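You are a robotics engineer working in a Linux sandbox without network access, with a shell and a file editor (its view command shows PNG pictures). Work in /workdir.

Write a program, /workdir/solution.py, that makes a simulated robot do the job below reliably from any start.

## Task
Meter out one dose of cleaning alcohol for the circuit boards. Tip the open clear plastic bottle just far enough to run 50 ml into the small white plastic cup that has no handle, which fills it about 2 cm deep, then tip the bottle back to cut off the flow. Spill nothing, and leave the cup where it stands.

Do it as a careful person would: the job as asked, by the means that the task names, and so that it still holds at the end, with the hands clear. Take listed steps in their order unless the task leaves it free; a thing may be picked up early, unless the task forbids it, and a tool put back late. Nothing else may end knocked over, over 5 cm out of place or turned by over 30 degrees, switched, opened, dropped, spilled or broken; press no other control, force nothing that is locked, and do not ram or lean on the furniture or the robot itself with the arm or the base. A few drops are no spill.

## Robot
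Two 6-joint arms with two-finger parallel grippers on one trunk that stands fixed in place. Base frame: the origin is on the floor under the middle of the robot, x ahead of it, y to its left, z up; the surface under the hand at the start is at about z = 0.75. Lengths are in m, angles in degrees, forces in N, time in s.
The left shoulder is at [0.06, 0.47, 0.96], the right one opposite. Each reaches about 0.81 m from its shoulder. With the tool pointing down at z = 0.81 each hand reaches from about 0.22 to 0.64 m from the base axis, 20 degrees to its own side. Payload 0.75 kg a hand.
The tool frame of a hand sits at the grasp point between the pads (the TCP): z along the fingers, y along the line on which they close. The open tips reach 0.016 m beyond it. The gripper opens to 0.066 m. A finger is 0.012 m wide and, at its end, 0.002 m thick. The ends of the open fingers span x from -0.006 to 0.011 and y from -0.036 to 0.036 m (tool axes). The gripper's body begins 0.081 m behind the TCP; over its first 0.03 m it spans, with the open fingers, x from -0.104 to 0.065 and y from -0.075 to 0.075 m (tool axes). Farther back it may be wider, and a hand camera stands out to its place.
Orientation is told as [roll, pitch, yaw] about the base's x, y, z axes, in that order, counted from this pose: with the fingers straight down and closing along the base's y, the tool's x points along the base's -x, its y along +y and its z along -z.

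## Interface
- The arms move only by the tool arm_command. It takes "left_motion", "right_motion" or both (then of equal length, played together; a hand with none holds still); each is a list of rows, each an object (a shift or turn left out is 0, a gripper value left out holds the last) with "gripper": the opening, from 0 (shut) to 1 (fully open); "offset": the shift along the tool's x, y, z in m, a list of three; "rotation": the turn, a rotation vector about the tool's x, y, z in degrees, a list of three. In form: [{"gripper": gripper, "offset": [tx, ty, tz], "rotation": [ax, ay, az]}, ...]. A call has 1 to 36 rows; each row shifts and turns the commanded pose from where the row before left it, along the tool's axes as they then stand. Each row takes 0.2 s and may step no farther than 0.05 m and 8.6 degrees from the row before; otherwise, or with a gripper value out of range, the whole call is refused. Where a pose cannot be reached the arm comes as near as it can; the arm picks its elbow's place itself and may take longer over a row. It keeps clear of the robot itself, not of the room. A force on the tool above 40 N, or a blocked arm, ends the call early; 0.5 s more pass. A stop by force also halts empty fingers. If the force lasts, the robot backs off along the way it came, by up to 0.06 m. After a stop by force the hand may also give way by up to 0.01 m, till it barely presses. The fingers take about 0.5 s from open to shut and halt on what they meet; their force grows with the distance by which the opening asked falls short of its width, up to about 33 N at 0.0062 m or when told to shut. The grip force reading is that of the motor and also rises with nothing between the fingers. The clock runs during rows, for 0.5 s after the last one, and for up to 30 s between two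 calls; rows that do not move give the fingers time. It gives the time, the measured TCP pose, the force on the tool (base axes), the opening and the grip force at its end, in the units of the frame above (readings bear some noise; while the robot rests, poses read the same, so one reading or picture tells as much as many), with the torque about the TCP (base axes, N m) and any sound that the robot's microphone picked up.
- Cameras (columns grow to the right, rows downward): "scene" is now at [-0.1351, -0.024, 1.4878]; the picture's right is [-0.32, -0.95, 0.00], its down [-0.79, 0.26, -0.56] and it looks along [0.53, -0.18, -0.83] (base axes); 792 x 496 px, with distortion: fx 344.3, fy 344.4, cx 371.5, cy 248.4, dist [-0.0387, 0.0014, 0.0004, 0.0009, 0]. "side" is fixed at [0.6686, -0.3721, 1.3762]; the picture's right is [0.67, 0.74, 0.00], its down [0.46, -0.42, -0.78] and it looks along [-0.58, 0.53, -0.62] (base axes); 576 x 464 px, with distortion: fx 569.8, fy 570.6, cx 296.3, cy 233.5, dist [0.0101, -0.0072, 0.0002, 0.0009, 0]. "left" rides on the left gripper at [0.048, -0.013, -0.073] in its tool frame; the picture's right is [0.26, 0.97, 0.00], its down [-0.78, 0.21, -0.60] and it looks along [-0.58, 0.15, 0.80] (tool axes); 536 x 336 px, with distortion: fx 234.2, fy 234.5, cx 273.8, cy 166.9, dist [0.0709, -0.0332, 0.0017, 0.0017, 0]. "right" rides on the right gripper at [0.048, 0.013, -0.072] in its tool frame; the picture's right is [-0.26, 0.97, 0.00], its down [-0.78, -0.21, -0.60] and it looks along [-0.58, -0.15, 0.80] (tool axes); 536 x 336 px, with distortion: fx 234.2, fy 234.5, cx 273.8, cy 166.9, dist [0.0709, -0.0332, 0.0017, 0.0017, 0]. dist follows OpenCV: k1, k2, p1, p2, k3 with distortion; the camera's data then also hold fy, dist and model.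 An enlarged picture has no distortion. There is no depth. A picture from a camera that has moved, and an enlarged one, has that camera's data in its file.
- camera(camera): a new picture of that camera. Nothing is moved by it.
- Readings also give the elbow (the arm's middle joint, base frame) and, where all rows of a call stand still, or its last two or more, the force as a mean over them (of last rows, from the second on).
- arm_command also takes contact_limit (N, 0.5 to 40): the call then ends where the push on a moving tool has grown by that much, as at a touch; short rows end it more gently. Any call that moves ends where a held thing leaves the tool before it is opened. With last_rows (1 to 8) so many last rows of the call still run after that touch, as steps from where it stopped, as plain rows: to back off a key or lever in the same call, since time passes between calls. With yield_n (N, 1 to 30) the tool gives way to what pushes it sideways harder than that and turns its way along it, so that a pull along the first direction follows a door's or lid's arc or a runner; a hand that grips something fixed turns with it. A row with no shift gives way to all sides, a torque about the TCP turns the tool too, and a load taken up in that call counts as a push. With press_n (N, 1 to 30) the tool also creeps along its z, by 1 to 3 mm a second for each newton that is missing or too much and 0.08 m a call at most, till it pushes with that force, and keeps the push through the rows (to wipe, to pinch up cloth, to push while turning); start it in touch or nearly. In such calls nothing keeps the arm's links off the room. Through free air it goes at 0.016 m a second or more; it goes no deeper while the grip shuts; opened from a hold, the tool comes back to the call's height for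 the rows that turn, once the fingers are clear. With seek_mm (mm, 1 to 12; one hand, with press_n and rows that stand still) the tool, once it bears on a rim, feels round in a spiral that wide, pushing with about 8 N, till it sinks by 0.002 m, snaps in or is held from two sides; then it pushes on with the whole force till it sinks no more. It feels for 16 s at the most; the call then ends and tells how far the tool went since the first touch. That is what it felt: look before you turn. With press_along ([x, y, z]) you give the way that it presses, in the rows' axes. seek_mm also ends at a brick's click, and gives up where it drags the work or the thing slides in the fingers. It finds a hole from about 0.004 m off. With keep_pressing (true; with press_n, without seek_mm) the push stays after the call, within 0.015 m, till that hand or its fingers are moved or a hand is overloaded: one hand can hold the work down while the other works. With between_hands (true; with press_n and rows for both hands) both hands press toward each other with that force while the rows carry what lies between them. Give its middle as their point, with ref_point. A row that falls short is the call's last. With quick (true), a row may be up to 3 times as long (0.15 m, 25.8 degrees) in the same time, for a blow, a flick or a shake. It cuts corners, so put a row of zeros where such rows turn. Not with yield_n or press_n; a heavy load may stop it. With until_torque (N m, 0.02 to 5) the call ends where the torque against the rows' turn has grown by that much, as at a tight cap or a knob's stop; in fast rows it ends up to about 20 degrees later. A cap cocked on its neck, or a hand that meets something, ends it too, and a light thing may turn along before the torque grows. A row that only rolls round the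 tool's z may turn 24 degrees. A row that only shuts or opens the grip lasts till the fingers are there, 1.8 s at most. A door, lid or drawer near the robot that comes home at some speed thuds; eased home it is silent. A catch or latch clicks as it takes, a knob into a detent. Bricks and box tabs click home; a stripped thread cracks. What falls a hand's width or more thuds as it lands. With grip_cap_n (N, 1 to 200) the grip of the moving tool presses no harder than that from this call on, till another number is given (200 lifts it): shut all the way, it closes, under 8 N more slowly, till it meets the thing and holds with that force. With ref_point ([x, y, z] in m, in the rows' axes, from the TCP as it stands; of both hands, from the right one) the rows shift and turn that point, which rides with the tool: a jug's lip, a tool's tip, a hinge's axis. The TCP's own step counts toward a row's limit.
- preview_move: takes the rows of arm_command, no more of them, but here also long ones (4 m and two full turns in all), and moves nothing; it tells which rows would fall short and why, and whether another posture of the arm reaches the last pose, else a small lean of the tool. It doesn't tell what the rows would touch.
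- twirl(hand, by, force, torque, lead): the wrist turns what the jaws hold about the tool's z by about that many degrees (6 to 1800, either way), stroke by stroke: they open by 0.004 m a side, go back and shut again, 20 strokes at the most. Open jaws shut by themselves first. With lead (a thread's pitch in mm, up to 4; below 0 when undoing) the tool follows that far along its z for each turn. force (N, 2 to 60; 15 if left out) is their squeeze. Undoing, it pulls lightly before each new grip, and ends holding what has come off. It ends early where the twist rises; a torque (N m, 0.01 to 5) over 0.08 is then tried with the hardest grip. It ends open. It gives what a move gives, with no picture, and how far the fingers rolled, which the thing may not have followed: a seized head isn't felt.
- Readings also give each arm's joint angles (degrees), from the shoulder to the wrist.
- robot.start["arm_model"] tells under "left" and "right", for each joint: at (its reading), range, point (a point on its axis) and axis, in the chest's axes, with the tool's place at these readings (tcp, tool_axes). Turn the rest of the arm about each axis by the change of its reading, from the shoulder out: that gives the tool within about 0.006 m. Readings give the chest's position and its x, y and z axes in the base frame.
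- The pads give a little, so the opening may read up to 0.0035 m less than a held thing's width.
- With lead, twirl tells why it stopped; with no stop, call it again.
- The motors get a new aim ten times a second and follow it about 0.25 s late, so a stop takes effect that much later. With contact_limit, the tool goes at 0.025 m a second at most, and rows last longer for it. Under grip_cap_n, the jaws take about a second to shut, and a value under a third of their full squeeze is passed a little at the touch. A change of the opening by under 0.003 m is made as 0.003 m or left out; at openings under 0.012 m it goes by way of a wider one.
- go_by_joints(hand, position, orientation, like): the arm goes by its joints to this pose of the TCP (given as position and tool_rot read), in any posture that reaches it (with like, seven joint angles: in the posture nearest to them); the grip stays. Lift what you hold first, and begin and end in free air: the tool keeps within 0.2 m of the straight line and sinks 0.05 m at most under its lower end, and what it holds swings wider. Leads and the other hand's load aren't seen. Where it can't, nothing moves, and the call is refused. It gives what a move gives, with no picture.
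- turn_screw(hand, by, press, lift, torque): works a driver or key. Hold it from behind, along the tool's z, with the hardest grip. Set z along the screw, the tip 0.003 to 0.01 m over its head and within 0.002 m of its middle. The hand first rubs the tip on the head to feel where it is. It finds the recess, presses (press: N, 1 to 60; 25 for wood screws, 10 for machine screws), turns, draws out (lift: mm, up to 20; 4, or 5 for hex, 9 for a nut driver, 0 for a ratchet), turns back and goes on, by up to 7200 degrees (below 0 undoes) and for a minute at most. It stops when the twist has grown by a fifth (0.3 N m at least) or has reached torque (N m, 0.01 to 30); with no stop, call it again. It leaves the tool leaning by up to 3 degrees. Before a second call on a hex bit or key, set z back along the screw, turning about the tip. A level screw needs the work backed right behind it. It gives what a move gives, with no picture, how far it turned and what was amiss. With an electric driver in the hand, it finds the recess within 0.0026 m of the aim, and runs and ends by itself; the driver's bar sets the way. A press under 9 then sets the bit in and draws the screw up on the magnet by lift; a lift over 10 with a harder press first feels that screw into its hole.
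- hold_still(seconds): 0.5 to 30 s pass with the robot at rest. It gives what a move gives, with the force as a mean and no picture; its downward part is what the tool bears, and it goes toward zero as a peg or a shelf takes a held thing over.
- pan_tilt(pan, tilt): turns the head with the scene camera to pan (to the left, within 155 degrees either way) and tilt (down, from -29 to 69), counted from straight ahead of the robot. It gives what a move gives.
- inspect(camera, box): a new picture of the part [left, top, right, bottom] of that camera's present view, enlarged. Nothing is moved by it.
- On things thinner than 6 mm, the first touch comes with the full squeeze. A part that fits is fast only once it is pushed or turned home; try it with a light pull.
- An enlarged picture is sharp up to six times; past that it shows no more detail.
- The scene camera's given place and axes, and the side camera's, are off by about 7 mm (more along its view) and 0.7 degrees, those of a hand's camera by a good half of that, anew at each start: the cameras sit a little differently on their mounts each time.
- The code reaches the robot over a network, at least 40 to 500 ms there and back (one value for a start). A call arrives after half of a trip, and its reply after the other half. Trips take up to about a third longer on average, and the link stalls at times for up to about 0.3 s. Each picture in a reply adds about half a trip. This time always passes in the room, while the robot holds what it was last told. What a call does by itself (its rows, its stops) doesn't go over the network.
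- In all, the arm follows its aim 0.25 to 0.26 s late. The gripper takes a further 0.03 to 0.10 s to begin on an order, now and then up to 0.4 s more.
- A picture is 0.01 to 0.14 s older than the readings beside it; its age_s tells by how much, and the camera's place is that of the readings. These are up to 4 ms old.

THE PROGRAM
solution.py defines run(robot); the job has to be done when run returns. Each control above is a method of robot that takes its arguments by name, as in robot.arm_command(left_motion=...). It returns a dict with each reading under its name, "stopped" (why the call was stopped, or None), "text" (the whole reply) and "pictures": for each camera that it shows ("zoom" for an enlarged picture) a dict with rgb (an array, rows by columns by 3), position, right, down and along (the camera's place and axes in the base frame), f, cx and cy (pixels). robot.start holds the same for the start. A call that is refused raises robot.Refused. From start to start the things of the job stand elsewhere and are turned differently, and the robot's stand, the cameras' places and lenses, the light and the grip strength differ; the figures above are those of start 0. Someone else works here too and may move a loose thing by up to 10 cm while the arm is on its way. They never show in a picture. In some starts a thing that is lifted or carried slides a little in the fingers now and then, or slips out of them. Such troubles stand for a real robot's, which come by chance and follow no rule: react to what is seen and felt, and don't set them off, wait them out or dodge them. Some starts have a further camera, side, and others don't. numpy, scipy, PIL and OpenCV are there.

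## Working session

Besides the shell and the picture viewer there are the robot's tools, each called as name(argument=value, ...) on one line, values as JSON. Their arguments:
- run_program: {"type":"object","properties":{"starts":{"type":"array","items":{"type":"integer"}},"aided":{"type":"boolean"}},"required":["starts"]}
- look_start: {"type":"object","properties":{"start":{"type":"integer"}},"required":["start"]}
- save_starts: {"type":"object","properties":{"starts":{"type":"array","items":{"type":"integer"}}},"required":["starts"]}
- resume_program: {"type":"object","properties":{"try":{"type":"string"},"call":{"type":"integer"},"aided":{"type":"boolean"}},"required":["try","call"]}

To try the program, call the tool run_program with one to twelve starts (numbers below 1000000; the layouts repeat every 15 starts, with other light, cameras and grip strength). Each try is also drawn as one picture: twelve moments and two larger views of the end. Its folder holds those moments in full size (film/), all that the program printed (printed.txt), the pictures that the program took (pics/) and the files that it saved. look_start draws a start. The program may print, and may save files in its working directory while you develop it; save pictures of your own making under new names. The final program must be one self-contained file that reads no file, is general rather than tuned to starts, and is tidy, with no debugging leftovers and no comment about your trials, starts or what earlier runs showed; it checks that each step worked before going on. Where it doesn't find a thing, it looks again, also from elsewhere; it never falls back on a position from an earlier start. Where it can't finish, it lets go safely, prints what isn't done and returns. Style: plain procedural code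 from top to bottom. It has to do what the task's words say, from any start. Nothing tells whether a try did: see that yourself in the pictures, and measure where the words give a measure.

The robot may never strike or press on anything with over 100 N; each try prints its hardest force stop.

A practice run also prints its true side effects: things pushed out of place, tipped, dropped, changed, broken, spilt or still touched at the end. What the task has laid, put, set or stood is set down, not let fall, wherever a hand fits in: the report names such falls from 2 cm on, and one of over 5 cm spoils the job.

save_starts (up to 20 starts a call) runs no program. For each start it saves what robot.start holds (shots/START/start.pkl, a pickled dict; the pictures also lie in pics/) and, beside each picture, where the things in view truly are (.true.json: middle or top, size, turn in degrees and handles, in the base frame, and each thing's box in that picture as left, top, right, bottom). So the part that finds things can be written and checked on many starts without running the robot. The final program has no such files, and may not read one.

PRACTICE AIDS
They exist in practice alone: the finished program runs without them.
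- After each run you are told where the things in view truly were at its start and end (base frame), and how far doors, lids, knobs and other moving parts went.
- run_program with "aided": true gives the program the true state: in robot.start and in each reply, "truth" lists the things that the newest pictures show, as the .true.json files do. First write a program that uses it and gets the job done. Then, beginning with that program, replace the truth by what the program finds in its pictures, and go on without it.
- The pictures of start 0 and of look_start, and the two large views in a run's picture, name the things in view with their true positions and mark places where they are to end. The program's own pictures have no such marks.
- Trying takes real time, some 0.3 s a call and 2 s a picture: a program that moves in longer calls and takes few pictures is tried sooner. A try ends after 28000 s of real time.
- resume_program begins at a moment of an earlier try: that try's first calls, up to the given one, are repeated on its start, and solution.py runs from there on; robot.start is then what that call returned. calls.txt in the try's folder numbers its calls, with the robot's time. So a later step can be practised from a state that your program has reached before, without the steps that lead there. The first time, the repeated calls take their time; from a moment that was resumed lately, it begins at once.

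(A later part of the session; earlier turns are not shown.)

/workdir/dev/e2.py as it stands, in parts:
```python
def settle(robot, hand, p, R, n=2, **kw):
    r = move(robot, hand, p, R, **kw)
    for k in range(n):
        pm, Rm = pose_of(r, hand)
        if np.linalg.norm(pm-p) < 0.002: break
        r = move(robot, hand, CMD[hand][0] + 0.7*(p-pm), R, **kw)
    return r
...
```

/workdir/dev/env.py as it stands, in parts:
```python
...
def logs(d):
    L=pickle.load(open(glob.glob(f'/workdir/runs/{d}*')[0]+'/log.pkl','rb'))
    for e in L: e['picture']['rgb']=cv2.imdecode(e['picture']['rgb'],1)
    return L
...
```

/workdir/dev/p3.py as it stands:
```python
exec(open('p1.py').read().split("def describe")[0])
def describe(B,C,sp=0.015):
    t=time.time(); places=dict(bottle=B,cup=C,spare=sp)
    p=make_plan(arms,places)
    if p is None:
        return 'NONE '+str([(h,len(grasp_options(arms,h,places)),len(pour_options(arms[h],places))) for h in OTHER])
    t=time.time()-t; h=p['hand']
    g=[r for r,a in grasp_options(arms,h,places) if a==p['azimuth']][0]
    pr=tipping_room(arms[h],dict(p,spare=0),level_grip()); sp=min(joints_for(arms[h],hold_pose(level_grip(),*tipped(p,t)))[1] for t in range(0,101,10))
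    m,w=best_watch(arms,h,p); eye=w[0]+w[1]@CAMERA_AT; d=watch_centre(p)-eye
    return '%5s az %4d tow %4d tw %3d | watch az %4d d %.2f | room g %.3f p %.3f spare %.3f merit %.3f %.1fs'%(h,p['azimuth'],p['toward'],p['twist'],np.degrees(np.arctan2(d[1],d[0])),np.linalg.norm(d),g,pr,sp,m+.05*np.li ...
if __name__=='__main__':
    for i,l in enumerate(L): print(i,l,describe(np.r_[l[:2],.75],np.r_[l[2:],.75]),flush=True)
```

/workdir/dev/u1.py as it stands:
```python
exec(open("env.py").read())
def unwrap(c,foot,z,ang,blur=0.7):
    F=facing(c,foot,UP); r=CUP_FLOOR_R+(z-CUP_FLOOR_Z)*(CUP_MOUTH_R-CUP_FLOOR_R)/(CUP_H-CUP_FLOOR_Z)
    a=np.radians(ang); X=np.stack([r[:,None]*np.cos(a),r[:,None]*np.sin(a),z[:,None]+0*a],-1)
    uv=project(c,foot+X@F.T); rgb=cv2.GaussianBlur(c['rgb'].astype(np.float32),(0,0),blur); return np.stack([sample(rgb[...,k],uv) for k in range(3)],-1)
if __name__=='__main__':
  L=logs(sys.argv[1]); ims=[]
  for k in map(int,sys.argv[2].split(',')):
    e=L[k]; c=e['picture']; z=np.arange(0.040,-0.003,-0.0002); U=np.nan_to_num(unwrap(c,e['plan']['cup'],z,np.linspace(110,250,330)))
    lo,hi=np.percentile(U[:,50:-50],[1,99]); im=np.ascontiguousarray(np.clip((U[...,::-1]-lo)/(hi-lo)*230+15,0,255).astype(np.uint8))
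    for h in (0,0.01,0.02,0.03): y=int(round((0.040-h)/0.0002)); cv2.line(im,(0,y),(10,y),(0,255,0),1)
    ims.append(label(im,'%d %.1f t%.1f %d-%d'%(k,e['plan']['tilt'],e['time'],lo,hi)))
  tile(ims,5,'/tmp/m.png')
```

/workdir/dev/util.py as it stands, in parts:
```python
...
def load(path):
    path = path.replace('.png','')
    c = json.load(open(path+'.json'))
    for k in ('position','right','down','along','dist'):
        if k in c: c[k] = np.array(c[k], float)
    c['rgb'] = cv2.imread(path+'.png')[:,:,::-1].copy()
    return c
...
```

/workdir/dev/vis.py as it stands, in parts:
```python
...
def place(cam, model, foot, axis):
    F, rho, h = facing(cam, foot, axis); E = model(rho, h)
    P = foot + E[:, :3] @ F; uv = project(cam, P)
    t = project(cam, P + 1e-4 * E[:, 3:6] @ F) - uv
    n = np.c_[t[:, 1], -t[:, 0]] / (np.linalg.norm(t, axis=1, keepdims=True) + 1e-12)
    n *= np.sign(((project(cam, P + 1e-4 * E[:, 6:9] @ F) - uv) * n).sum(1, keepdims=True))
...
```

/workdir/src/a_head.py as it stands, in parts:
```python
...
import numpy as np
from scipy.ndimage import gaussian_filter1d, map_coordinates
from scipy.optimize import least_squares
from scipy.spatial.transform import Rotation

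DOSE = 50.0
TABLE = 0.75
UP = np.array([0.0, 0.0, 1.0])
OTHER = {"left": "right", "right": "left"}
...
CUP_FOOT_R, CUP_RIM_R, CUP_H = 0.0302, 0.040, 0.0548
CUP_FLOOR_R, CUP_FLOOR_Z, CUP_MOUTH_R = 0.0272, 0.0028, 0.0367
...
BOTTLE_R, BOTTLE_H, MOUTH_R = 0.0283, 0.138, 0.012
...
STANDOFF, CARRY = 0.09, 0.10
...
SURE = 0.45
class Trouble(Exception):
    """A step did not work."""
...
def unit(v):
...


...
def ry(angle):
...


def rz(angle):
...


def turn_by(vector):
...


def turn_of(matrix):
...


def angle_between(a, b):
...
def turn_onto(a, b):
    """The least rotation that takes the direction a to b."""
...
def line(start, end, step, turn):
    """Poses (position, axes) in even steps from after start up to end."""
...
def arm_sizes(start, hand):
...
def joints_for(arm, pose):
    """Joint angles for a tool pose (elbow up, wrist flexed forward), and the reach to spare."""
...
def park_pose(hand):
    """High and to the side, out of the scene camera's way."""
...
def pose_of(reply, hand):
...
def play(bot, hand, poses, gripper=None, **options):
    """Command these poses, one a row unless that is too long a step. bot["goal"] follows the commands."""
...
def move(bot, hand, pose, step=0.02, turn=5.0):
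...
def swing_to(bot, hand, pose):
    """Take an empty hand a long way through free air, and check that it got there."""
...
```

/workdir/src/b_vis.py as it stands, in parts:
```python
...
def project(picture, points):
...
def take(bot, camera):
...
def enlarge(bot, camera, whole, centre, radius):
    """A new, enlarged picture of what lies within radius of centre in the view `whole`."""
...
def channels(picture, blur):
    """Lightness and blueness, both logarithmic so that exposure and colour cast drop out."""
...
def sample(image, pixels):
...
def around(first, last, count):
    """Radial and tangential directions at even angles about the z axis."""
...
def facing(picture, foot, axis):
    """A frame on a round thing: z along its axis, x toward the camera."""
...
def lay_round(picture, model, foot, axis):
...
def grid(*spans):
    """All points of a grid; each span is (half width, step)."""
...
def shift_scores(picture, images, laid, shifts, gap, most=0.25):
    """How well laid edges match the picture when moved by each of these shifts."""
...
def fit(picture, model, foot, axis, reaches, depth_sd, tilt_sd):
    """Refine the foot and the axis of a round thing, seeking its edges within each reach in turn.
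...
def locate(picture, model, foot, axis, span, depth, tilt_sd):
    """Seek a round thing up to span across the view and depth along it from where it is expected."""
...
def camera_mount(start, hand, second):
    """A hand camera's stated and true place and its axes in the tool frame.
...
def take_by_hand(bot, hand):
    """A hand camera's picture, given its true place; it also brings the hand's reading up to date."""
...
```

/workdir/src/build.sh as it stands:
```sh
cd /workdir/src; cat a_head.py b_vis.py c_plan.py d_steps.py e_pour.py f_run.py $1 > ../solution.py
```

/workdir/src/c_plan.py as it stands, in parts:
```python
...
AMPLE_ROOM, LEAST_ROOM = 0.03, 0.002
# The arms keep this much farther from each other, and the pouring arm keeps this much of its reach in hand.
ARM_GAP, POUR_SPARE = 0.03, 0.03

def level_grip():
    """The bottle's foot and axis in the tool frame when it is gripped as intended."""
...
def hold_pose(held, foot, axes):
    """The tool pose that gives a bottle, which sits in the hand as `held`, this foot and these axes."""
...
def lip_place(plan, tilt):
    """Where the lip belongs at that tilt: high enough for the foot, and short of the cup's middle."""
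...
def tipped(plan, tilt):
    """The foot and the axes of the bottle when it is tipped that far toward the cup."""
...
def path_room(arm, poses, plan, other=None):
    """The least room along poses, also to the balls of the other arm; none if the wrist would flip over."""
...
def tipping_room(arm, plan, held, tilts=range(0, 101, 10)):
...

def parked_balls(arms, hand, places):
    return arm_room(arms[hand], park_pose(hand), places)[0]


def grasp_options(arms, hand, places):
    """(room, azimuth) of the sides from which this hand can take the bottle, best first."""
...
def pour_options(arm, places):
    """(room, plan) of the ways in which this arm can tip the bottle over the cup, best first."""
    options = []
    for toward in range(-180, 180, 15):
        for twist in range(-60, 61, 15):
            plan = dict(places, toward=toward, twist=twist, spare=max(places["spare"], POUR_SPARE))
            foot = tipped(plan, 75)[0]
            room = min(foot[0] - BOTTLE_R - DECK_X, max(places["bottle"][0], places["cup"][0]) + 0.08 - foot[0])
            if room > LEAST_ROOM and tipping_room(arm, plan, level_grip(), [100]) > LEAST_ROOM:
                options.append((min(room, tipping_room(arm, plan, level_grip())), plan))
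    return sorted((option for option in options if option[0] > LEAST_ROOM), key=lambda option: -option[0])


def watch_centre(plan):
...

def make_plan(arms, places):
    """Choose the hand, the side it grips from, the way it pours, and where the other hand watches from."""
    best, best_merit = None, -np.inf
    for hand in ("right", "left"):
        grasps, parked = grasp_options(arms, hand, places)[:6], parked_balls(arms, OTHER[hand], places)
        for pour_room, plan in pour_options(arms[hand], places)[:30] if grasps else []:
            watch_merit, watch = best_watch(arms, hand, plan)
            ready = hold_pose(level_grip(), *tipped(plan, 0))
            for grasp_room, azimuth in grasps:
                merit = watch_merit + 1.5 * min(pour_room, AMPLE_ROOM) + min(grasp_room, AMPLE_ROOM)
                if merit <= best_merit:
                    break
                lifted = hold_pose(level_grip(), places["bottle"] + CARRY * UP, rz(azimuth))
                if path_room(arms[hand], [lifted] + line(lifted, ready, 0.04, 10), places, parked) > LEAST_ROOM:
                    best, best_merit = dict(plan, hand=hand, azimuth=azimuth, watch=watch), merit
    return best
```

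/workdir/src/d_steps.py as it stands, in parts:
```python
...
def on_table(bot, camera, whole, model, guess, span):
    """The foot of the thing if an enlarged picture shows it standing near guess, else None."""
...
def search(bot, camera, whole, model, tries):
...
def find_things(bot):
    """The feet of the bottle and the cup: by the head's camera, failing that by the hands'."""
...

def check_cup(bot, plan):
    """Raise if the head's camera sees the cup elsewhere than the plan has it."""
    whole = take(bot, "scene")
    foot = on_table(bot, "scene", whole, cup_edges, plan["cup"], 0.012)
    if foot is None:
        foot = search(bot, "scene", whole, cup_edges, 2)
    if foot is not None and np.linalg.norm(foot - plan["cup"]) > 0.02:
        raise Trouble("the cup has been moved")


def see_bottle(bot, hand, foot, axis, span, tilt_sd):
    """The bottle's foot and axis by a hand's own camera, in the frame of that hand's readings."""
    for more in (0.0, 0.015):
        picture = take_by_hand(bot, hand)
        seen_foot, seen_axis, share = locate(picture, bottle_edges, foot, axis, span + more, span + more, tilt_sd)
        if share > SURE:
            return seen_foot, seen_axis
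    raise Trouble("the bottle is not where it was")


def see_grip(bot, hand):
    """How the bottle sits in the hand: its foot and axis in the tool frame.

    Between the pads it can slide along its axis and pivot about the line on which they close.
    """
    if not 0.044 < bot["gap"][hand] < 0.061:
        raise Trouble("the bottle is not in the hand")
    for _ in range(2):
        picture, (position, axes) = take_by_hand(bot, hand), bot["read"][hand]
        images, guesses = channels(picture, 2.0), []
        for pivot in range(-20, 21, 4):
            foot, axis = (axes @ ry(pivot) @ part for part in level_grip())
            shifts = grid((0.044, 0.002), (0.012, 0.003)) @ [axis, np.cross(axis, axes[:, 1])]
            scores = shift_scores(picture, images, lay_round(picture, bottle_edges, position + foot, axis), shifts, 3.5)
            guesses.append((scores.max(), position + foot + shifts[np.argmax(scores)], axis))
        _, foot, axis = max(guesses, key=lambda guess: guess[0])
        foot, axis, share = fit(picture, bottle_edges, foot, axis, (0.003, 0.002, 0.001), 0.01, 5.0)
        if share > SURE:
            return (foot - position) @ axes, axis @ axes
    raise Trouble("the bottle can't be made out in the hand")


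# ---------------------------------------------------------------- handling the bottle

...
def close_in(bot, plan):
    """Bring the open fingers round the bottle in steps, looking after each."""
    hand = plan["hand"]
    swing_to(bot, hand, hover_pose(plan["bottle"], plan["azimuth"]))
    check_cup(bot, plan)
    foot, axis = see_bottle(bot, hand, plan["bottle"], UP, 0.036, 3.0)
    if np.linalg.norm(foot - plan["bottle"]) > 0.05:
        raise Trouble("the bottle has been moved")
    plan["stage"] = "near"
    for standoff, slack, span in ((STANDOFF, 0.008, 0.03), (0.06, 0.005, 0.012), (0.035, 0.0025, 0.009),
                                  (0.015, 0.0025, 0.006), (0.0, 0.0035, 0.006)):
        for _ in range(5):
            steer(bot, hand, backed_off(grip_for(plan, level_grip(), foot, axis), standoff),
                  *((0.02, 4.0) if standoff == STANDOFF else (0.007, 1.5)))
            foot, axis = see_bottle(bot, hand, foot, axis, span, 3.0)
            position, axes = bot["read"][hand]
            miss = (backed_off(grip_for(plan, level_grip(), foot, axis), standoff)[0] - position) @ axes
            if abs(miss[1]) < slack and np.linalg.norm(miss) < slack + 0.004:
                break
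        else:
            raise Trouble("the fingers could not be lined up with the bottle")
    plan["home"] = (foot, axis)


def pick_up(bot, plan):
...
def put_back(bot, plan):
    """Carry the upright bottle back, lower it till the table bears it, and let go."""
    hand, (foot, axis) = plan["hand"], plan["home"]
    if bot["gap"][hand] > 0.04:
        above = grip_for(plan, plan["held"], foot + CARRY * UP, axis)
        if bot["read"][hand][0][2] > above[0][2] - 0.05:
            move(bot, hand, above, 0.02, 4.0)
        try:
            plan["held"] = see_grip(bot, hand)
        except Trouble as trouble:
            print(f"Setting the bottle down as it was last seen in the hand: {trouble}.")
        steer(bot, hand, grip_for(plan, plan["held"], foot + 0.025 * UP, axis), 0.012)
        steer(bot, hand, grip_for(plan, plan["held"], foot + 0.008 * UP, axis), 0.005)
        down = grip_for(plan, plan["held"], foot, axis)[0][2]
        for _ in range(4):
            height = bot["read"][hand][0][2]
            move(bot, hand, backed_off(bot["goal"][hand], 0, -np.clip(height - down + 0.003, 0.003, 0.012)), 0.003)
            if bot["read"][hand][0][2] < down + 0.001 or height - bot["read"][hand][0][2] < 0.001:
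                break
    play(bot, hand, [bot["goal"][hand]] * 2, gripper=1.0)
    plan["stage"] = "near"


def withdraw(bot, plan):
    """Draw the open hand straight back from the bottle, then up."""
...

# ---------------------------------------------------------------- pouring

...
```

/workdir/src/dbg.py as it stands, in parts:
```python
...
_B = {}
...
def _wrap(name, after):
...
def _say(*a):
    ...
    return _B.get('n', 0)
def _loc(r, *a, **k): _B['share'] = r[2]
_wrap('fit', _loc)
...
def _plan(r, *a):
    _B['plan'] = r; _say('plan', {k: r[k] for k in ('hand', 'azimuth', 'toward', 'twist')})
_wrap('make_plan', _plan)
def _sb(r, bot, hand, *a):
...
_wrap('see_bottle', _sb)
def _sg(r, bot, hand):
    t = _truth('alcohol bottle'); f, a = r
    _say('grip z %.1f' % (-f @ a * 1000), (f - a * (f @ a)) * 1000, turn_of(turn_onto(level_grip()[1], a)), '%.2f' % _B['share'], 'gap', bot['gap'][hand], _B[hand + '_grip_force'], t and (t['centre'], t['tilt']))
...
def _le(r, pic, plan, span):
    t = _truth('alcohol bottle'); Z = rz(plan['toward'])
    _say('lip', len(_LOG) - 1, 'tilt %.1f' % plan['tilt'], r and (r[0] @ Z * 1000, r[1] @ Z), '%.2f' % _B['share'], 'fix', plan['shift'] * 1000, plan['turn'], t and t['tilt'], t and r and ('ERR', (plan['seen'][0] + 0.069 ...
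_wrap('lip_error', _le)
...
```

```bash
cd /workdir/src; python3 - <<'E'
def sub(f,a,b,c=1):
    s=open(f).read(); assert a in s,(f,a); open(f,'w').write(s.replace(a,b,c))
sub('a_head.py','from scipy.ndimage import gaussian_filter1d, map_coordinates\nfrom scipy.optimize import least_squares\n',
 'from scipy.ndimage import gaussian_filter1d, map_coordinates, maximum_filter1d\nfrom scipy.optimize import least_squares\nfrom scipy.signal import find_peaks\n')
sub('a_head.py','DOSE = 50.0\n','DOSE, DOSE_SLACK = 50.0, 4.0\n')
f='c_plan.py'
sub(f,'''# The arms keep this much farther from each other, and the pouring arm keeps this much of its reach in hand.
ARM_GAP, POUR_SPARE = 0.03, 0.03''','''# The arms keep this much farther from each other.
ARM_GAP = 0.03''')
sub(f,'spare=max(places["spare"], POUR_SPARE))','spare=2 * places["spare"])')
sub(f,'def make_plan(arms, places):','def plan_pour(arms, places):')
sub(f,'''def parked_balls(''','''def carry_room(arm, places, azimuth, end, other):
    lifted = hold_pose(level_grip(), places["bottle"] + CARRY * UP, rz(azimuth))
    return path_room(arm, [lifted] + line(lifted, end, 0.04, 10), places, other)


def parked_balls(''')
sub(f,'''                lifted = hold_pose(level_grip(), places["bottle"] + CARRY * UP, rz(azimuth))
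                if path_room(arms[hand], [lifted] + line(lifted, ready, 0.04, 10), places, parked) > LEAST_ROOM:
''','''                if carry_room(arms[hand], places, azimuth, ready, parked) > LEAST_ROOM:
''')
open(f,'a').write('''
def plan_carry(arms, places, target):
    """Choose the hand and the side from which it can take the bottle and stand it at target."""
    best, best_room = None, LEAST_ROOM
    for hand in OTHER:
        there = {azimuth: room for room, azimuth in grasp_options(arms, hand, dict(places, bottle=target))}
        for room, azimuth in grasp_options(arms, hand, places):
            end = hold_pose(level_grip(), target + CARRY * UP, rz(azimuth))
            room = min(room, there.get(azimuth, 0.0),
                       carry_room(arms[hand], places, azimuth, end, parked_balls(arms, OTHER[hand], places)))
            if room > best_room:
                best, best_room = dict(places, hand=hand, azimuth=azimuth, target=target), room
    return best


def plan_relay(arms, places, picture):
    """Plan to stand the bottle on a bare spot, near where it is, from which it can be poured."""
    images, options = channels(picture, 1.0), []
    for spot in grid((0.06, 0.03), (0.18, 0.03), (0, 1)) + [0.36, 0, TABLE]:
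        patch = project(picture, spot + grid((0.045, 0.005), (0.045, 0.005), (0, 1)))
        clutter = sum(np.ptp(sample(image, patch)) for image in images)
        if np.linalg.norm(spot - places["cup"]) > 0.16 and np.linalg.norm(spot - places["bottle"]) > 0.08:
            options.append((np.linalg.norm(spot - places["bottle"]) + 0.2 * clutter, spot))
    for _, spot in sorted(options, key=lambda option: option[0])[:12]:
        plan = plan_carry(arms, places, spot)
        if plan and plan_pour(arms, dict(places, bottle=spot, spare=1.3 * places["spare"])):
            return plan
    return None

''')
s=open('d_steps.py').read()
i=s.index('def check_cup('); j=s.index('def see_bottle(')
s=s[:i]+'''def check_places(bot, plan):
    """Raise if the head's camera sees the cup or the bottle elsewhere than the plan has them."""
    whole = take(bot, "scene")
    for name, model in (("cup", cup_edges), ("bottle", bottle_edges)):
        foot = on_table(bot, "scene", whole, model, plan[name], 0.012)
        if foot is None:
            foot = search(bot, "scene", whole, model, 2)
        if foot is not None and np.linalg.norm(foot - plan[name]) > 0.02:
            raise Trouble(f"the {name} has been moved")


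'''+s[j:]
s=s.replace('check_cup(bot, plan)','check_places(bot, plan)')
i=s.index('def see_grip('); j=s.index('# ---------------------------------------------------------------- handling')
s=s[:i]+'''def holds_bottle(bot, hand):
    return 0.044 < bot["gap"][hand] < 0.061


def see_grip(bot, hand, held):
    """How the bottle sits in the hand now: its foot and axis in the tool frame.

    Between the pads it can slide along its axis and pivot about the line on which they close.
    """
    if not holds_bottle(bot, hand):
        raise Trouble("the bottle is not in the hand")
    for _ in range(2):
        picture, (position, axes) = take_by_hand(bot, hand), bot["read"][hand]
        reaches = (0.003, 0.002, 0.001)
        fits = [fit(picture, bottle_edges, position + axes @ held[0], axes @ held[1], reaches, 0.01, 5.0)]
        if fits[0][2] < SURE + 0.2:
            images, guesses = channels(picture, 2.0), []
            for pivot in range(-24, 25, 4):
                foot, axis = (axes @ ry(pivot) @ part for part in level_grip())
                shifts = grid((0.044, 0.002), (0.012, 0.003)) @ [axis, np.cross(axis, axes[:, 1])]
                laid = lay_round(picture, bottle_edges, position + foot, axis)
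                scores = shift_scores(picture, images, laid, shifts, 3.5)
                guesses.append((scores.max(), position + foot + shifts[np.argmax(scores)], axis))
            for _, foot, axis in sorted(guesses, key=lambda guess: -guess[0])[:7]:
                fits.append(fit(picture, bottle_edges, foot, axis, reaches, 0.01, 5.0))
        foot, axis, share = max(fits, key=lambda found: found[2])
        if share > SURE:
            return (foot - position) @ axes, axis @ axes
    raise Trouble("the bottle can't be made out in the hand")


'''+s[j:]
s=s.replace('see_grip(bot, hand)\n','see_grip(bot, hand, plan["held"])\n')
s=s.replace('''            raise Trouble("the fingers could not be lined up with the bottle")
    plan["home"] = (foot, axis)''','''            raise Trouble("the fingers could not be lined up with the bottle")
    plan["home"] = (foot, axis)
    bot.setdefault("origin", plan["bottle"])''')
s=s.replace('''    if bot["gap"][hand] > 0.04:
''','''    if holds_bottle(bot, hand):
''')
i=s.index('# ---------------------------------------------------------------- pouring')
open('d_steps.py','w').write(s[:i])
E
cat > e_pour.py <<'E'
# ---------------------------------------------------------------- the level in the cup

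# The heights at which the cup's far wall is read, in ten sectors.
WALL_Z = np.arange(0.0, 0.040, 0.00025)
# While the stream stirs it, the liquid's edge shows this much lower than it will settle.
STIRRED = 0.002


def inner_radius(height):
    return np.interp(height, [CUP_FLOOR_Z, CUP_H], [CUP_FLOOR_R, CUP_MOUTH_R])


def volume_at(height):
    radius, depth = inner_radius(height), max(height - CUP_FLOOR_Z, 0.0)
    return 1e6 * np.pi / 3 * depth * (CUP_FLOOR_R ** 2 + CUP_FLOOR_R * radius + radius ** 2)


def unroll(picture, foot):
    """Lightness and blueness of the cup's far inner wall, by height and sector."""
    radial = around(125, 235, 220)[0] @ facing(picture, foot, UP).T
    pixels = project(picture, foot + inner_radius(WALL_Z)[:, None, None] * radial + WALL_Z[:, None, None] * UP)
    wall = np.stack([sample(image, pixels) for image in channels(picture, 0.7)], -1) * [1, 1.5]
    return np.median(np.nan_to_num(wall).reshape(len(WALL_Z), 10, -1, 2), 2)


def level_in(wall):
    """The height of the topmost edge that runs right round the wall; 0 if there is none.

    The sectors with the strongest edges are left out, as the stream and the rims of shadows cross a few.
    """
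    steps = 6 * np.linalg.norm(gaussian_filter1d(wall, 2.4, axis=0, order=1, mode="nearest"), axis=2)
    strength = gaussian_filter1d(np.sort(maximum_filter1d(steps, 5, axis=0), 1)[:, :7].mean(1), 2)
    strength -= np.percentile(strength, 25)
    least = max(0.02, 0.4 * strength[WALL_Z > 0.01].max())
    peaks = find_peaks(strength, height=least, prominence=0.008)[0]
    return WALL_Z[peaks[-1]] if len(peaks) else 0.0


# ---------------------------------------------------------------- pouring

# About what a further degree of tilt lets out of the bottle, and the tilt at which it is empty.
ML_PER_DEGREE, EMPTY_TILT = 5.7, 106.0


def righted(picture, watch):
    """The watching camera's place corrected so that the cup stands level where the plan has it."""
    turn, shift = watch["turn"], watch["shift"]
    return dict(picture, position=turn @ picture["position"] + shift,
                **{key: turn @ picture[key] for key in ("right", "down", "along")})


def post_watcher(bot, plan):
    """Bring the other hand's camera over the cup, and find the cup in its picture."""
    watcher = OTHER[plan["hand"]]
    swing_to(bot, watcher, plan["watch"])
    bot["robot"].hold_still(seconds=0.5)
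    whole = take(bot, watcher)
    foot, axis, share = locate(whole, cup_edges, plan["cup"], UP, 0.048, 0.024, 4.0)
    if share > SURE:
        picture = enlarge(bot, watcher, whole, foot + 0.03 * UP, 0.055)
        foot, axis, share = fit(picture, cup_edges, foot, axis, (0.006, 0.004, 0.002, 0.001, 0.0005), 0.02, 4.0)
    if share < SURE:
        raise Trouble("the cup is not where it was")
    turn = turn_onto(axis, UP)
    watch = {"camera": watcher, "turn": turn, "shift": plan["cup"] - turn @ foot}
    watch["whole"] = righted(whole, watch)
    return watch


def watch_picture(bot, watch, centre, radius):
    return righted(enlarge(bot, watch["camera"], watch["whole"], centre, radius), watch)


def look_in_cup(bot, plan, watch):
    """A picture of the cup and the lip, and the cup's wall unrolled from it."""
    for _ in range(2):
        picture = watch_picture(bot, watch, watch_centre(plan), 0.068)
        foot, _, share = fit(picture, cup_edges, plan["cup"], UP, (0.002, 0.001), 0.002, 1.0)
        if share > SURE and np.linalg.norm(foot - plan["cup"]) < 0.003:
            return picture, unroll(picture, plan["cup"])
    raise Trouble("the cup has been moved")


def tip_pose(plan, tilt, shift, turn):
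    """The tool's pose for that tilt, with the bottle shifted and turned about its lip."""
    foot, axes = tipped(plan, tilt)
    lip, fix = lip_place(plan, tilt), turn_by(turn)
    return hold_pose(plan["held"], lip + fix @ (foot - lip) + shift, fix @ axes)


def tip(bot, plan, tilt, step, shift=np.zeros(3), turn=np.zeros(3)):
    """Tip the bottle about its lip to this tilt, by step a row, and blend in a correction on the way."""
    count = int(max(abs(tilt - plan["tilt"]) / step - 0.01, np.linalg.norm(shift) / 0.005,
                    np.linalg.norm(turn) / 1.5)) + 1
    poses = [tip_pose(plan, plan["tilt"] + share * (tilt - plan["tilt"]), plan["shift"] + share * shift,
                      plan["turn"] + share * turn) for share in np.arange(1, count + 1) / count]
    plan.update(tilt=tilt, shift=plan["shift"] + shift, turn=plan["turn"] + turn)
    try:
        play(bot, plan["hand"], poses)
    except Trouble:
        plan["tilt"] = angle_between(bot["read"][plan["hand"]][1] @ plan["held"][1], UP)
        raise


def lip_error(picture, plan, span):
    """The shift and the turn that would bring the bottle, as the picture shows it, to where it belongs."""
    foot, axes = tipped(plan, plan["tilt"])
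    foot, axis, share = locate(picture, bottle_edges, foot, axes[:, 2], span, span, 3.0)
    if share < SURE:
        return None
    lip = foot + BOTTLE_H * axis + MOUTH_R * unit(axis * axis[2] - UP)
    return lip_place(plan, plan["tilt"]) - lip, turn_of(turn_onto(axis, axes[:, 2]))


def check_seat(bot, plan):
    """Raise if the hand's own camera shows that the bottle's mouth has shifted in the hand."""
    foot, axis = see_grip(bot, plan["hand"], plan["held"])
    if np.linalg.norm(foot - plan["held"][0] + BOTTLE_H * (axis - plan["held"][1])) > 0.013:
        raise Trouble("the bottle has slid in the fingers")


def line_up(bot, plan, watch):
    """Tip the bottle as far as it can't yet run, and bring the lip over the cup by sight."""
    for tilt, span, slack in ((40, 0.042, 0.02), (58, 0.024, 0.005)):
        tip(bot, plan, tilt, 3.0)
        for _ in range(6):
            foot, axes = tipped(plan, tilt)
            error = lip_error(watch_picture(bot, watch, foot + 0.09 * axes[:, 2], 0.06 + span), plan, span)
            if error is not None:
                tip(bot, plan, tilt, 3.0, 0.8 * error[0], 0.8 * error[1])
                if np.linalg.norm(error[0]) < slack:
                    break
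        else:
            raise Trouble("the lip could not be lined up over the cup")
        check_seat(bot, plan)
    poses = [tip_pose(plan, tilt, plan["shift"], plan["turn"]) for tilt in range(60, 101, 10)]
    if min(joints_for(bot["arm"][plan["hand"]], pose)[1] for pose in poses) < 0.004:
        raise Trouble("the arm can't tip the bottle far enough from this side")


def keep_lip(bot, plan, picture):
    """The shift that keeps the lip over the cup."""
    error = lip_error(picture, plan, 0.009)
    if error is None or np.linalg.norm(error[0]) > 0.01:
        check_seat(bot, plan)
    if error is None or np.linalg.norm(error[0]) < 0.005:
        return np.zeros(3)
    return 0.003 * unit(error[0])


def let_run(bot, plan, watch, dry, most_tilt):
    """Tip on bit by bit, the slower the fuller the cup, till the dose is in or most_tilt is reached."""
    walls = [dry]
    while True:
        picture, wall = look_in_cup(bot, plan, watch)
        level = level_in(wall - np.mean(walls[-4:], 0))
        missing = DOSE - volume_at(level + STIRRED)
        if missing < 1.0 or plan["tilt"] >= most_tilt:
            return
        if level > 0.005:
            most_tilt = min(most_tilt, plan["tilt"] + missing / ML_PER_DEGREE + 2.5)
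        elif level == 0 and plan["tilt"] < 80:
            walls.append(wall)
        step = 2.0 if plan["tilt"] < 78 and level == 0 else np.clip(missing / 25, 0.25, 1.0)
        tip(bot, plan, plan["tilt"] + step, 1.0, keep_lip(bot, plan, picture))


def settled_volume(bot, plan, watch, dry):
    bot["robot"].hold_still(seconds=1.5)
    return volume_at(level_in(np.mean([look_in_cup(bot, plan, watch)[1] for _ in range(2)], 0) - dry))


def pour(bot, plan, watch):
    dry = np.mean([look_in_cup(bot, plan, watch)[1] for _ in range(2)], 0)
    let_run(bot, plan, watch, dry, EMPTY_TILT)
    tip(bot, plan, plan["tilt"] - 15, 5.0, 0.012 * UP)
    bot["poured"] = settled_volume(bot, plan, watch, dry)

E
cat > f_run.py <<'E'

# ---------------------------------------------------------------- the job

def serve(bot, plan):
    """Bring the bottle, which is in the hand, to the cup and pour the dose."""
    hand = plan["hand"]
    move(bot, hand, hold_pose(plan["held"], *tipped(plan, 0)), 0.02, 4.0)
    watch = post_watcher(bot, plan)
    plan["held"] = see_grip(bot, hand, plan["held"])
    if tipping_room(bot["arm"][hand], dict(plan, spare=0.0), plan["held"], range(40, 101, 10)) < 0:
        raise Trouble("the bottle sits badly in the hand")
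    line_up(bot, plan, watch)
    pour(bot, plan, watch)


def tidy_up(bot, plan):
    """From wherever the work ended: the bottle upright and set down, both hands parked."""
    hand = plan["hand"]
    for _ in range(4):
        try:
            if plan["tilt"] > 0 and holds_bottle(bot, hand):
                tip(bot, plan, 0, 3.0)
            if "watch" in plan:
                swing_to(bot, OTHER[hand], park_pose(OTHER[hand]))
            if plan["stage"] == "holding":
                put_back(bot, plan)
            if plan["stage"] == "near":
                withdraw(bot, plan)
            swing_to(bot, hand, park_pose(hand))
            return
        except Trouble as trouble:
            print(f"While tidying up: {trouble}.")
    raise Trouble("the hands could not be brought clear")


def attempt(bot, plan):
    """Take the bottle, pour from it or move it as the plan says, and tidy up. Tells whether all went well."""
    plan.update(stage="clear", tilt=0.0, shift=np.zeros(3), turn=np.zeros(3))
    worked = True
    try:
        close_in(bot, plan)
        pick_up(bot, plan)
        if "target" in plan:
            foot, axis = plan["home"]
            plan.update(home=(foot + plan["target"] - plan["bottle"], axis), bottle=plan["target"])
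        else:
            serve(bot, plan)
    except Trouble as trouble:
        print(f"Starting over: {trouble}.")
        worked = False
    tidy_up(bot, plan)
    return worked


def next_plan(bot, bottle, cup, spare):
    """The plan for what is still to do, with that much of the arms' reach to spare if it can be had."""
    for places in ({"bottle": bottle, "cup": cup, "spare": reach} for reach in (spare, 0.003)):
        if bot["poured"] < DOSE - DOSE_SLACK:
            plan = plan_pour(bot["arm"], places) or plan_relay(bot["arm"], places, take(bot, "scene"))
        else:
            plan = plan_carry(bot["arm"], places, bot["origin"])
        if plan:
            return plan
    raise Trouble("no hand can reach where it has to")


def run(robot):
    start = robot.start
    bot = {"robot": robot, "mount": {}, "gap": {}, "poured": 0.0,
           "arm": {hand: arm_sizes(start, hand) for hand in OTHER},
           "read": {hand: pose_of(start, hand) for hand in OTHER},
           "goal": {hand: pose_of(start, hand) for hand in OTHER}}
    try:
        for hand in OTHER:
            swing_to(bot, hand, park_pose(hand))
            bot["mount"][hand] = camera_mount(start, hand, take(bot, hand))
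        spare = 0.016
        for _ in range(9):
            bottle, cup = find_things(bot)
            if bot["poured"] >= DOSE - DOSE_SLACK and np.linalg.norm(bottle - bot["origin"]) < 0.035:
                print(f"Done: the cup holds about {bot['poured']:.0f} ml, and the bottle stands in its place.")
                return
            if not attempt(bot, next_plan(bot, bottle, cup, spare)):
                spare = min(spare + 0.005, 0.03)
        raise Trouble("too many attempts went wrong")
    except (Trouble, robot.Refused) as trouble:
        print(f"Not finished: {trouble}. The cup holds about {bot['poured']:.0f} of {DOSE:.0f} ml.")
E
python3 - <<'E'
def sub(f,a,b,c=1):
    s=open(f).read(); assert a in s,(f,a); open(f,'w').write(s.replace(a,b,c))
f='/workdir/src/dbg.py'
sub(f,'''    _B['plan'] = r; _say('plan', {k: r[k] for k in ('hand', 'azimuth', 'toward', 'twist')})
_wrap('make_plan', _plan)''','''    _B['plan'] = r; _say('plan', {k: r[k] * 1000 if k == 'target' else r[k] for k in ('hand', 'azimuth', 'toward', 'twist', 'target', 'spare') if k in r})
_wrap('next_plan', _plan)
_wrap('level_in', lambda r, w: _say('LEVEL', len(_LOG) - 1, 'tilt %.2f z %.2f ml %.1f' % (_B['plan']['tilt'], r * 1000, volume_at(r))))''')
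sub(f,"def _sg(r, bot, hand):","def _sg(r, bot, hand, held):")
sub(f,"def _loc(r, *a, **k): _B['share'] = r[2]","def _loc(r, *a, **k): _B['share'] = r[2]; _B['seen'] = r")
s=open(f).read().replace("plan['seen']","_B['seen']"); open(f,'w').write(s)
E
sh build.sh dbg.py; cd ../dev; sed -i 's/make_plan/plan_pour/' p3.py; python3 - <<'E'
exec(open("env.py").read())
for r in ('011_start0','011_start3','011_start6','010_start5'):
    L=logs(r); W=[unroll(e['picture'],e['plan']['cup']) for e in L]; ref=np.mean(W[3:5],0)
    print(r,' '.join('%.1f'%(1000*level_in(w-ref)) for w in W[5:]))
    print('noref     ',' '.join('%.1f'%(1000*level_in(w)) for w in W[5:]))
    t=time.time(); print(np.array([(lambda r:np.r_[1000*np.linalg.norm(r[0]-e['plan']['cup']),r[2]])(fit(e['picture'],cup_edges,e['plan']['cup'],UP,(.002,.001),.002,1.0)) for e in L[3::3]]).T.round(2),(time.time()-t)/10)
exec(open('p1.py').read().split("def describe")[0].split('precision')[1].split('\n',1)[1])
for i in (7,10):
  st=pickle.load(open(f'../shots/{i}/start.pkl','rb')); l=L[i]
  t=time.time(); p=plan_relay(arms,dict(bottle=np.r_[l[:2],.75],cup=np.r_[l[2:],.75],spare=.016),st['pictures']['scene']); print(p,time.time()-t)
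E
```

```text
011_start0 5.0 0.0 0.0 0.0 3.3 3.0 4.0 6.8 0.0 3.0 0.0 0.0 3.3 6.5 8.0 10.8 12.5 16.0 17.5 20.5 22.0 24.5 24.0 24.0 26.5 28.2 28.2 28.2
noref      6.5 4.8 6.2 6.2 4.2 3.8 4.2 6.8 5.2 3.5 3.8 4.5 6.5 5.2 5.5 10.8 12.8 16.0 17.5 20.2 22.0 24.5 24.2 24.2 26.5 28.2 28.2 28.2
[[0.43 0.58 0.67 0.57 0.75 0.31 0.25 0.37 0.55 0.66]
 [0.85 0.9  0.88 0.87 0.84 0.83 0.81 0.76 0.78 0.89]] 0.025464344024658202
011_start3 0.0 0.0 0.0 0.0 0.0 0.0 0.0 0.0 0.0 0.0 0.0 0.0 0.0 1.5 6.8 9.0 12.0 12.8 16.0 17.5 19.5 22.8 23.8 23.5 24.5 26.5 26.8 26.5
noref      2.3 2.0 2.3 1.8 2.5 2.3 2.3 2.5 2.5 2.5 2.8 2.5 2.8 2.5 6.8 7.5 12.0 13.0 16.0 17.5 19.2 22.8 23.8 23.5 24.8 26.5 26.8 26.5
[[0.4  0.55 0.46 0.26 0.28 0.25 0.32 0.37 0.15 0.22]
 [0.95 0.94 0.91 0.91 0.91 0.9  0.87 0.88 0.89 0.91]] 0.01918046474456787
011_start6 0.0 0.0 0.0 0.0 0.0 0.0 0.0 0.0 0.0 0.0 0.0 0.0 4.8 7.0 10.2 11.2 14.5 16.8 20.2 22.2 24.2 26.0 26.8 27.2 27.8 30.0 30.0 30.0
noref      2.8 4.2 5.8 5.5 5.2 5.5 5.2 5.0 5.5 5.5 5.0 5.2 4.2 5.8 8.0 11.0 14.8 17.0 20.2 22.2 24.2 26.0 26.5 27.2 27.8 30.0 30.0 30.0
[[0.52 0.59 0.66 0.94 1.   0.78 0.68 0.54 0.64 0.51]
 [0.95 0.86 0.92 0.8  0.82 0.81 0.86 0.86 0.83 0.81]] 0.0186892032623291
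010_start5 0.0 0.0 0.0 2.8 1.8 2.8 0.0 7.0 0.0 0.0 0.0 0.0 0.8 6.8 9.0 10.0 13.2 16.8 17.8 21.0 22.0 21.0 24.8 22.5 23.5 23.2 25.0
noref      1.8 4.0 2.0 1.8 5.5 2.5 2.5 2.8 3.5 3.5 4.0 3.3 1.2 6.8 9.0 10.0 13.2 16.8 17.8 20.5 21.8 20.8 25.0 22.5 24.0 24.8 25.0
[[1.49 4.   2.04 1.88 1.08 4.57 4.08 4.49 3.22 2.11]
 [0.73 0.81 0.7  0.69 0.68 0.77 0.79 0.75 0.75 0.68]] 0.028727507591247557
{'bottle': array([ 0.487, -0.14 ,  0.75 ]), 'cup': array([0.46 , 0.114, 0.75 ]), 'spare': 0.016, 'hand': 'right', 'azimuth': 10, 'target': array([ 0.42, -0.06,  0.75])} 1.599991798400879
{'bottle': array([ 0.47 , -0.149,  0.75 ]), 'cup': array([0.487, 0.184, 0.75 ]), 'spare': 0.016, 'hand': 'right', 'azimuth': 110, 'target': array([ 0.36, -0.15,  0.75])} 1.4385709762573242
```

```bash
cd /workdir/dev; cat > lv4.py <<'E'
exec(open("env.py").read())
def rest(wall):
    steps = 6*gaussian_filter1d(wall[...,0], 2.4, axis=0, order=1, mode="nearest")
    s=np.sort(steps,1)[:,1:6].mean(1); k=np.argmax(s); return WALL_Z[k]*1000,s[k],s[abs(WALL_Z-WALL_Z[k])>0.003].max()
for r in ('011_start0','011_start3','011_start6','010_start5'):
    L=logs(r); W=[unroll(e['picture'],e['plan']['cup']) for e in L]
    print(r,[tuple(np.round(rest(w),2).tolist()) for w in W[3:6]+W[-6:]])
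    for e in L[3::5]:
        c=e['picture']; f,a,s=fit(c,cup_edges,e['plan']['cup'],UP,(.002,.001),.002,1.0); d=f+0.04*a-e['plan']['cup']-0.04*UP; sight=unit(f-c['position'])
        print('   %.1f/%.1f'%(1000*np.linalg.norm(np.cross(d,sight)),1000*d@sight),end='')
    print('  dist',np.linalg.norm(f-c['position']))
E
python3 lv4.py; python3 u1.py 010_start5 5,19,21,23,25,27,28,29,30,31
```

```text
011_start0 [(5.5, 0.07, 0.02), (6.25, 0.05, 0.03), (6.5, 0.05, 0.03), (24.5, 0.07, 0.05), (24.25, 0.06, 0.02), (26.5, 0.06, 0.03), (28.25, 0.14, 0.04), (28.25, 0.16, 0.04), (28.25, 0.18, 0.04)]
   0.2/-0.3   0.3/-0.5   0.3/-0.4   0.2/-0.2   0.2/-0.3   0.2/-0.5  dist 0.3132532978408825
011_start3 [(5.0, 0.05, 0.03), (5.0, 0.06, 0.02), (5.25, 0.06, 0.04), (23.75, 0.12, 0.04), (23.5, 0.11, 0.02), (25.5, 0.06, 0.02), (26.5, 0.21, 0.05), (26.5, 0.21, 0.05), (26.5, 0.25, 0.05)]
   0.4/-0.0   0.4/-0.3   0.2/-0.1   0.2/-0.2   0.3/-0.3   0.0/-0.1  dist 0.3762310866901367
011_start6 [(5.5, 0.05, 0.03), (6.0, 0.05, 0.02), (5.5, 0.06, 0.02), (27.0, 0.07, 0.04), (27.25, 0.08, 0.04), (27.75, 0.1, 0.03), (30.0, 0.2, 0.04), (30.0, 0.2, 0.04), (30.0, 0.21, 0.04)]
   0.2/-0.5   0.2/-0.5   0.2/-0.5   0.3/-0.7   0.1/-0.6   0.2/-0.5  dist 0.3688533812519381
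010_start5 [(5.0, 0.07, 0.06), (1.25, 0.07, 0.07), (3.5, 0.07, 0.04), (8.0, 0.04, 0.03), (22.0, 0.02, 0.02), (9.0, 0.04, 0.03), (26.0, 0.05, 0.04), (8.75, 0.04, 0.04), (25.25, 0.08, 0.04)]
   0.5/-0.9   0.8/-3.3   0.3/-0.4   0.9/-3.7   0.8/-3.4   0.8/-3.1  dist 0.3226658502623455
```

View /tmp/m.png

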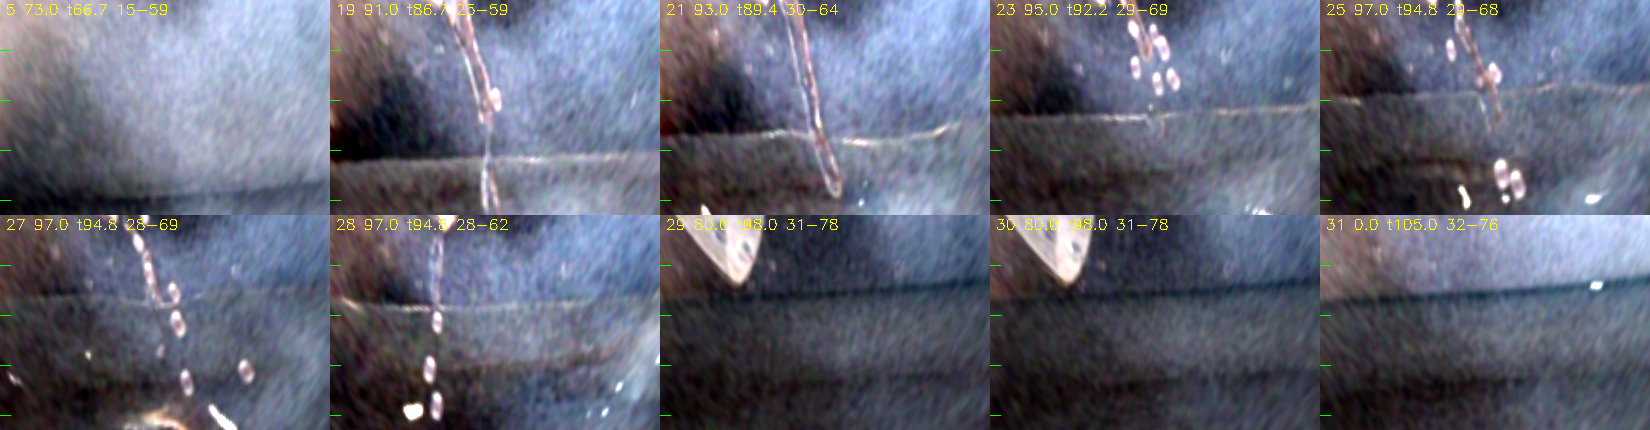

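```bash
cd /workdir/src; python3 - <<'E'
def sub(f,a,b,c=1):
    s=open(f).read(); assert a in s,(f,a); open(f,'w').write(s.replace(a,b,c))
f='e_pour.py'
sub(f,'''        foot, _, share = fit(picture, cup_edges, plan["cup"], UP, (0.002, 0.001), 0.002, 1.0)
        if share > SURE and np.linalg.norm(foot - plan["cup"]) < 0.003:
''','''        foot, _, share = fit(picture, cup_edges, plan["cup"], UP, (0.002, 0.001), 0.002, 1.0)
        if share > SURE and np.linalg.norm(np.cross(foot - plan["cup"], unit(foot - picture["position"]))) < 0.004:
''')
sub(f,'if level > 0.005:','if level > 0.009:')
sub(f,'''        elif level == 0 and plan["tilt"] < 80:''','''        elif level == 0 and plan["tilt"] < 84:''')
sub(f,'''if plan["tilt"] < 78 and level == 0 else''','''if plan["tilt"] < 78 and level < 0.009 else''')
E
sh build.sh dbg.py
```

```text
(no output)
```

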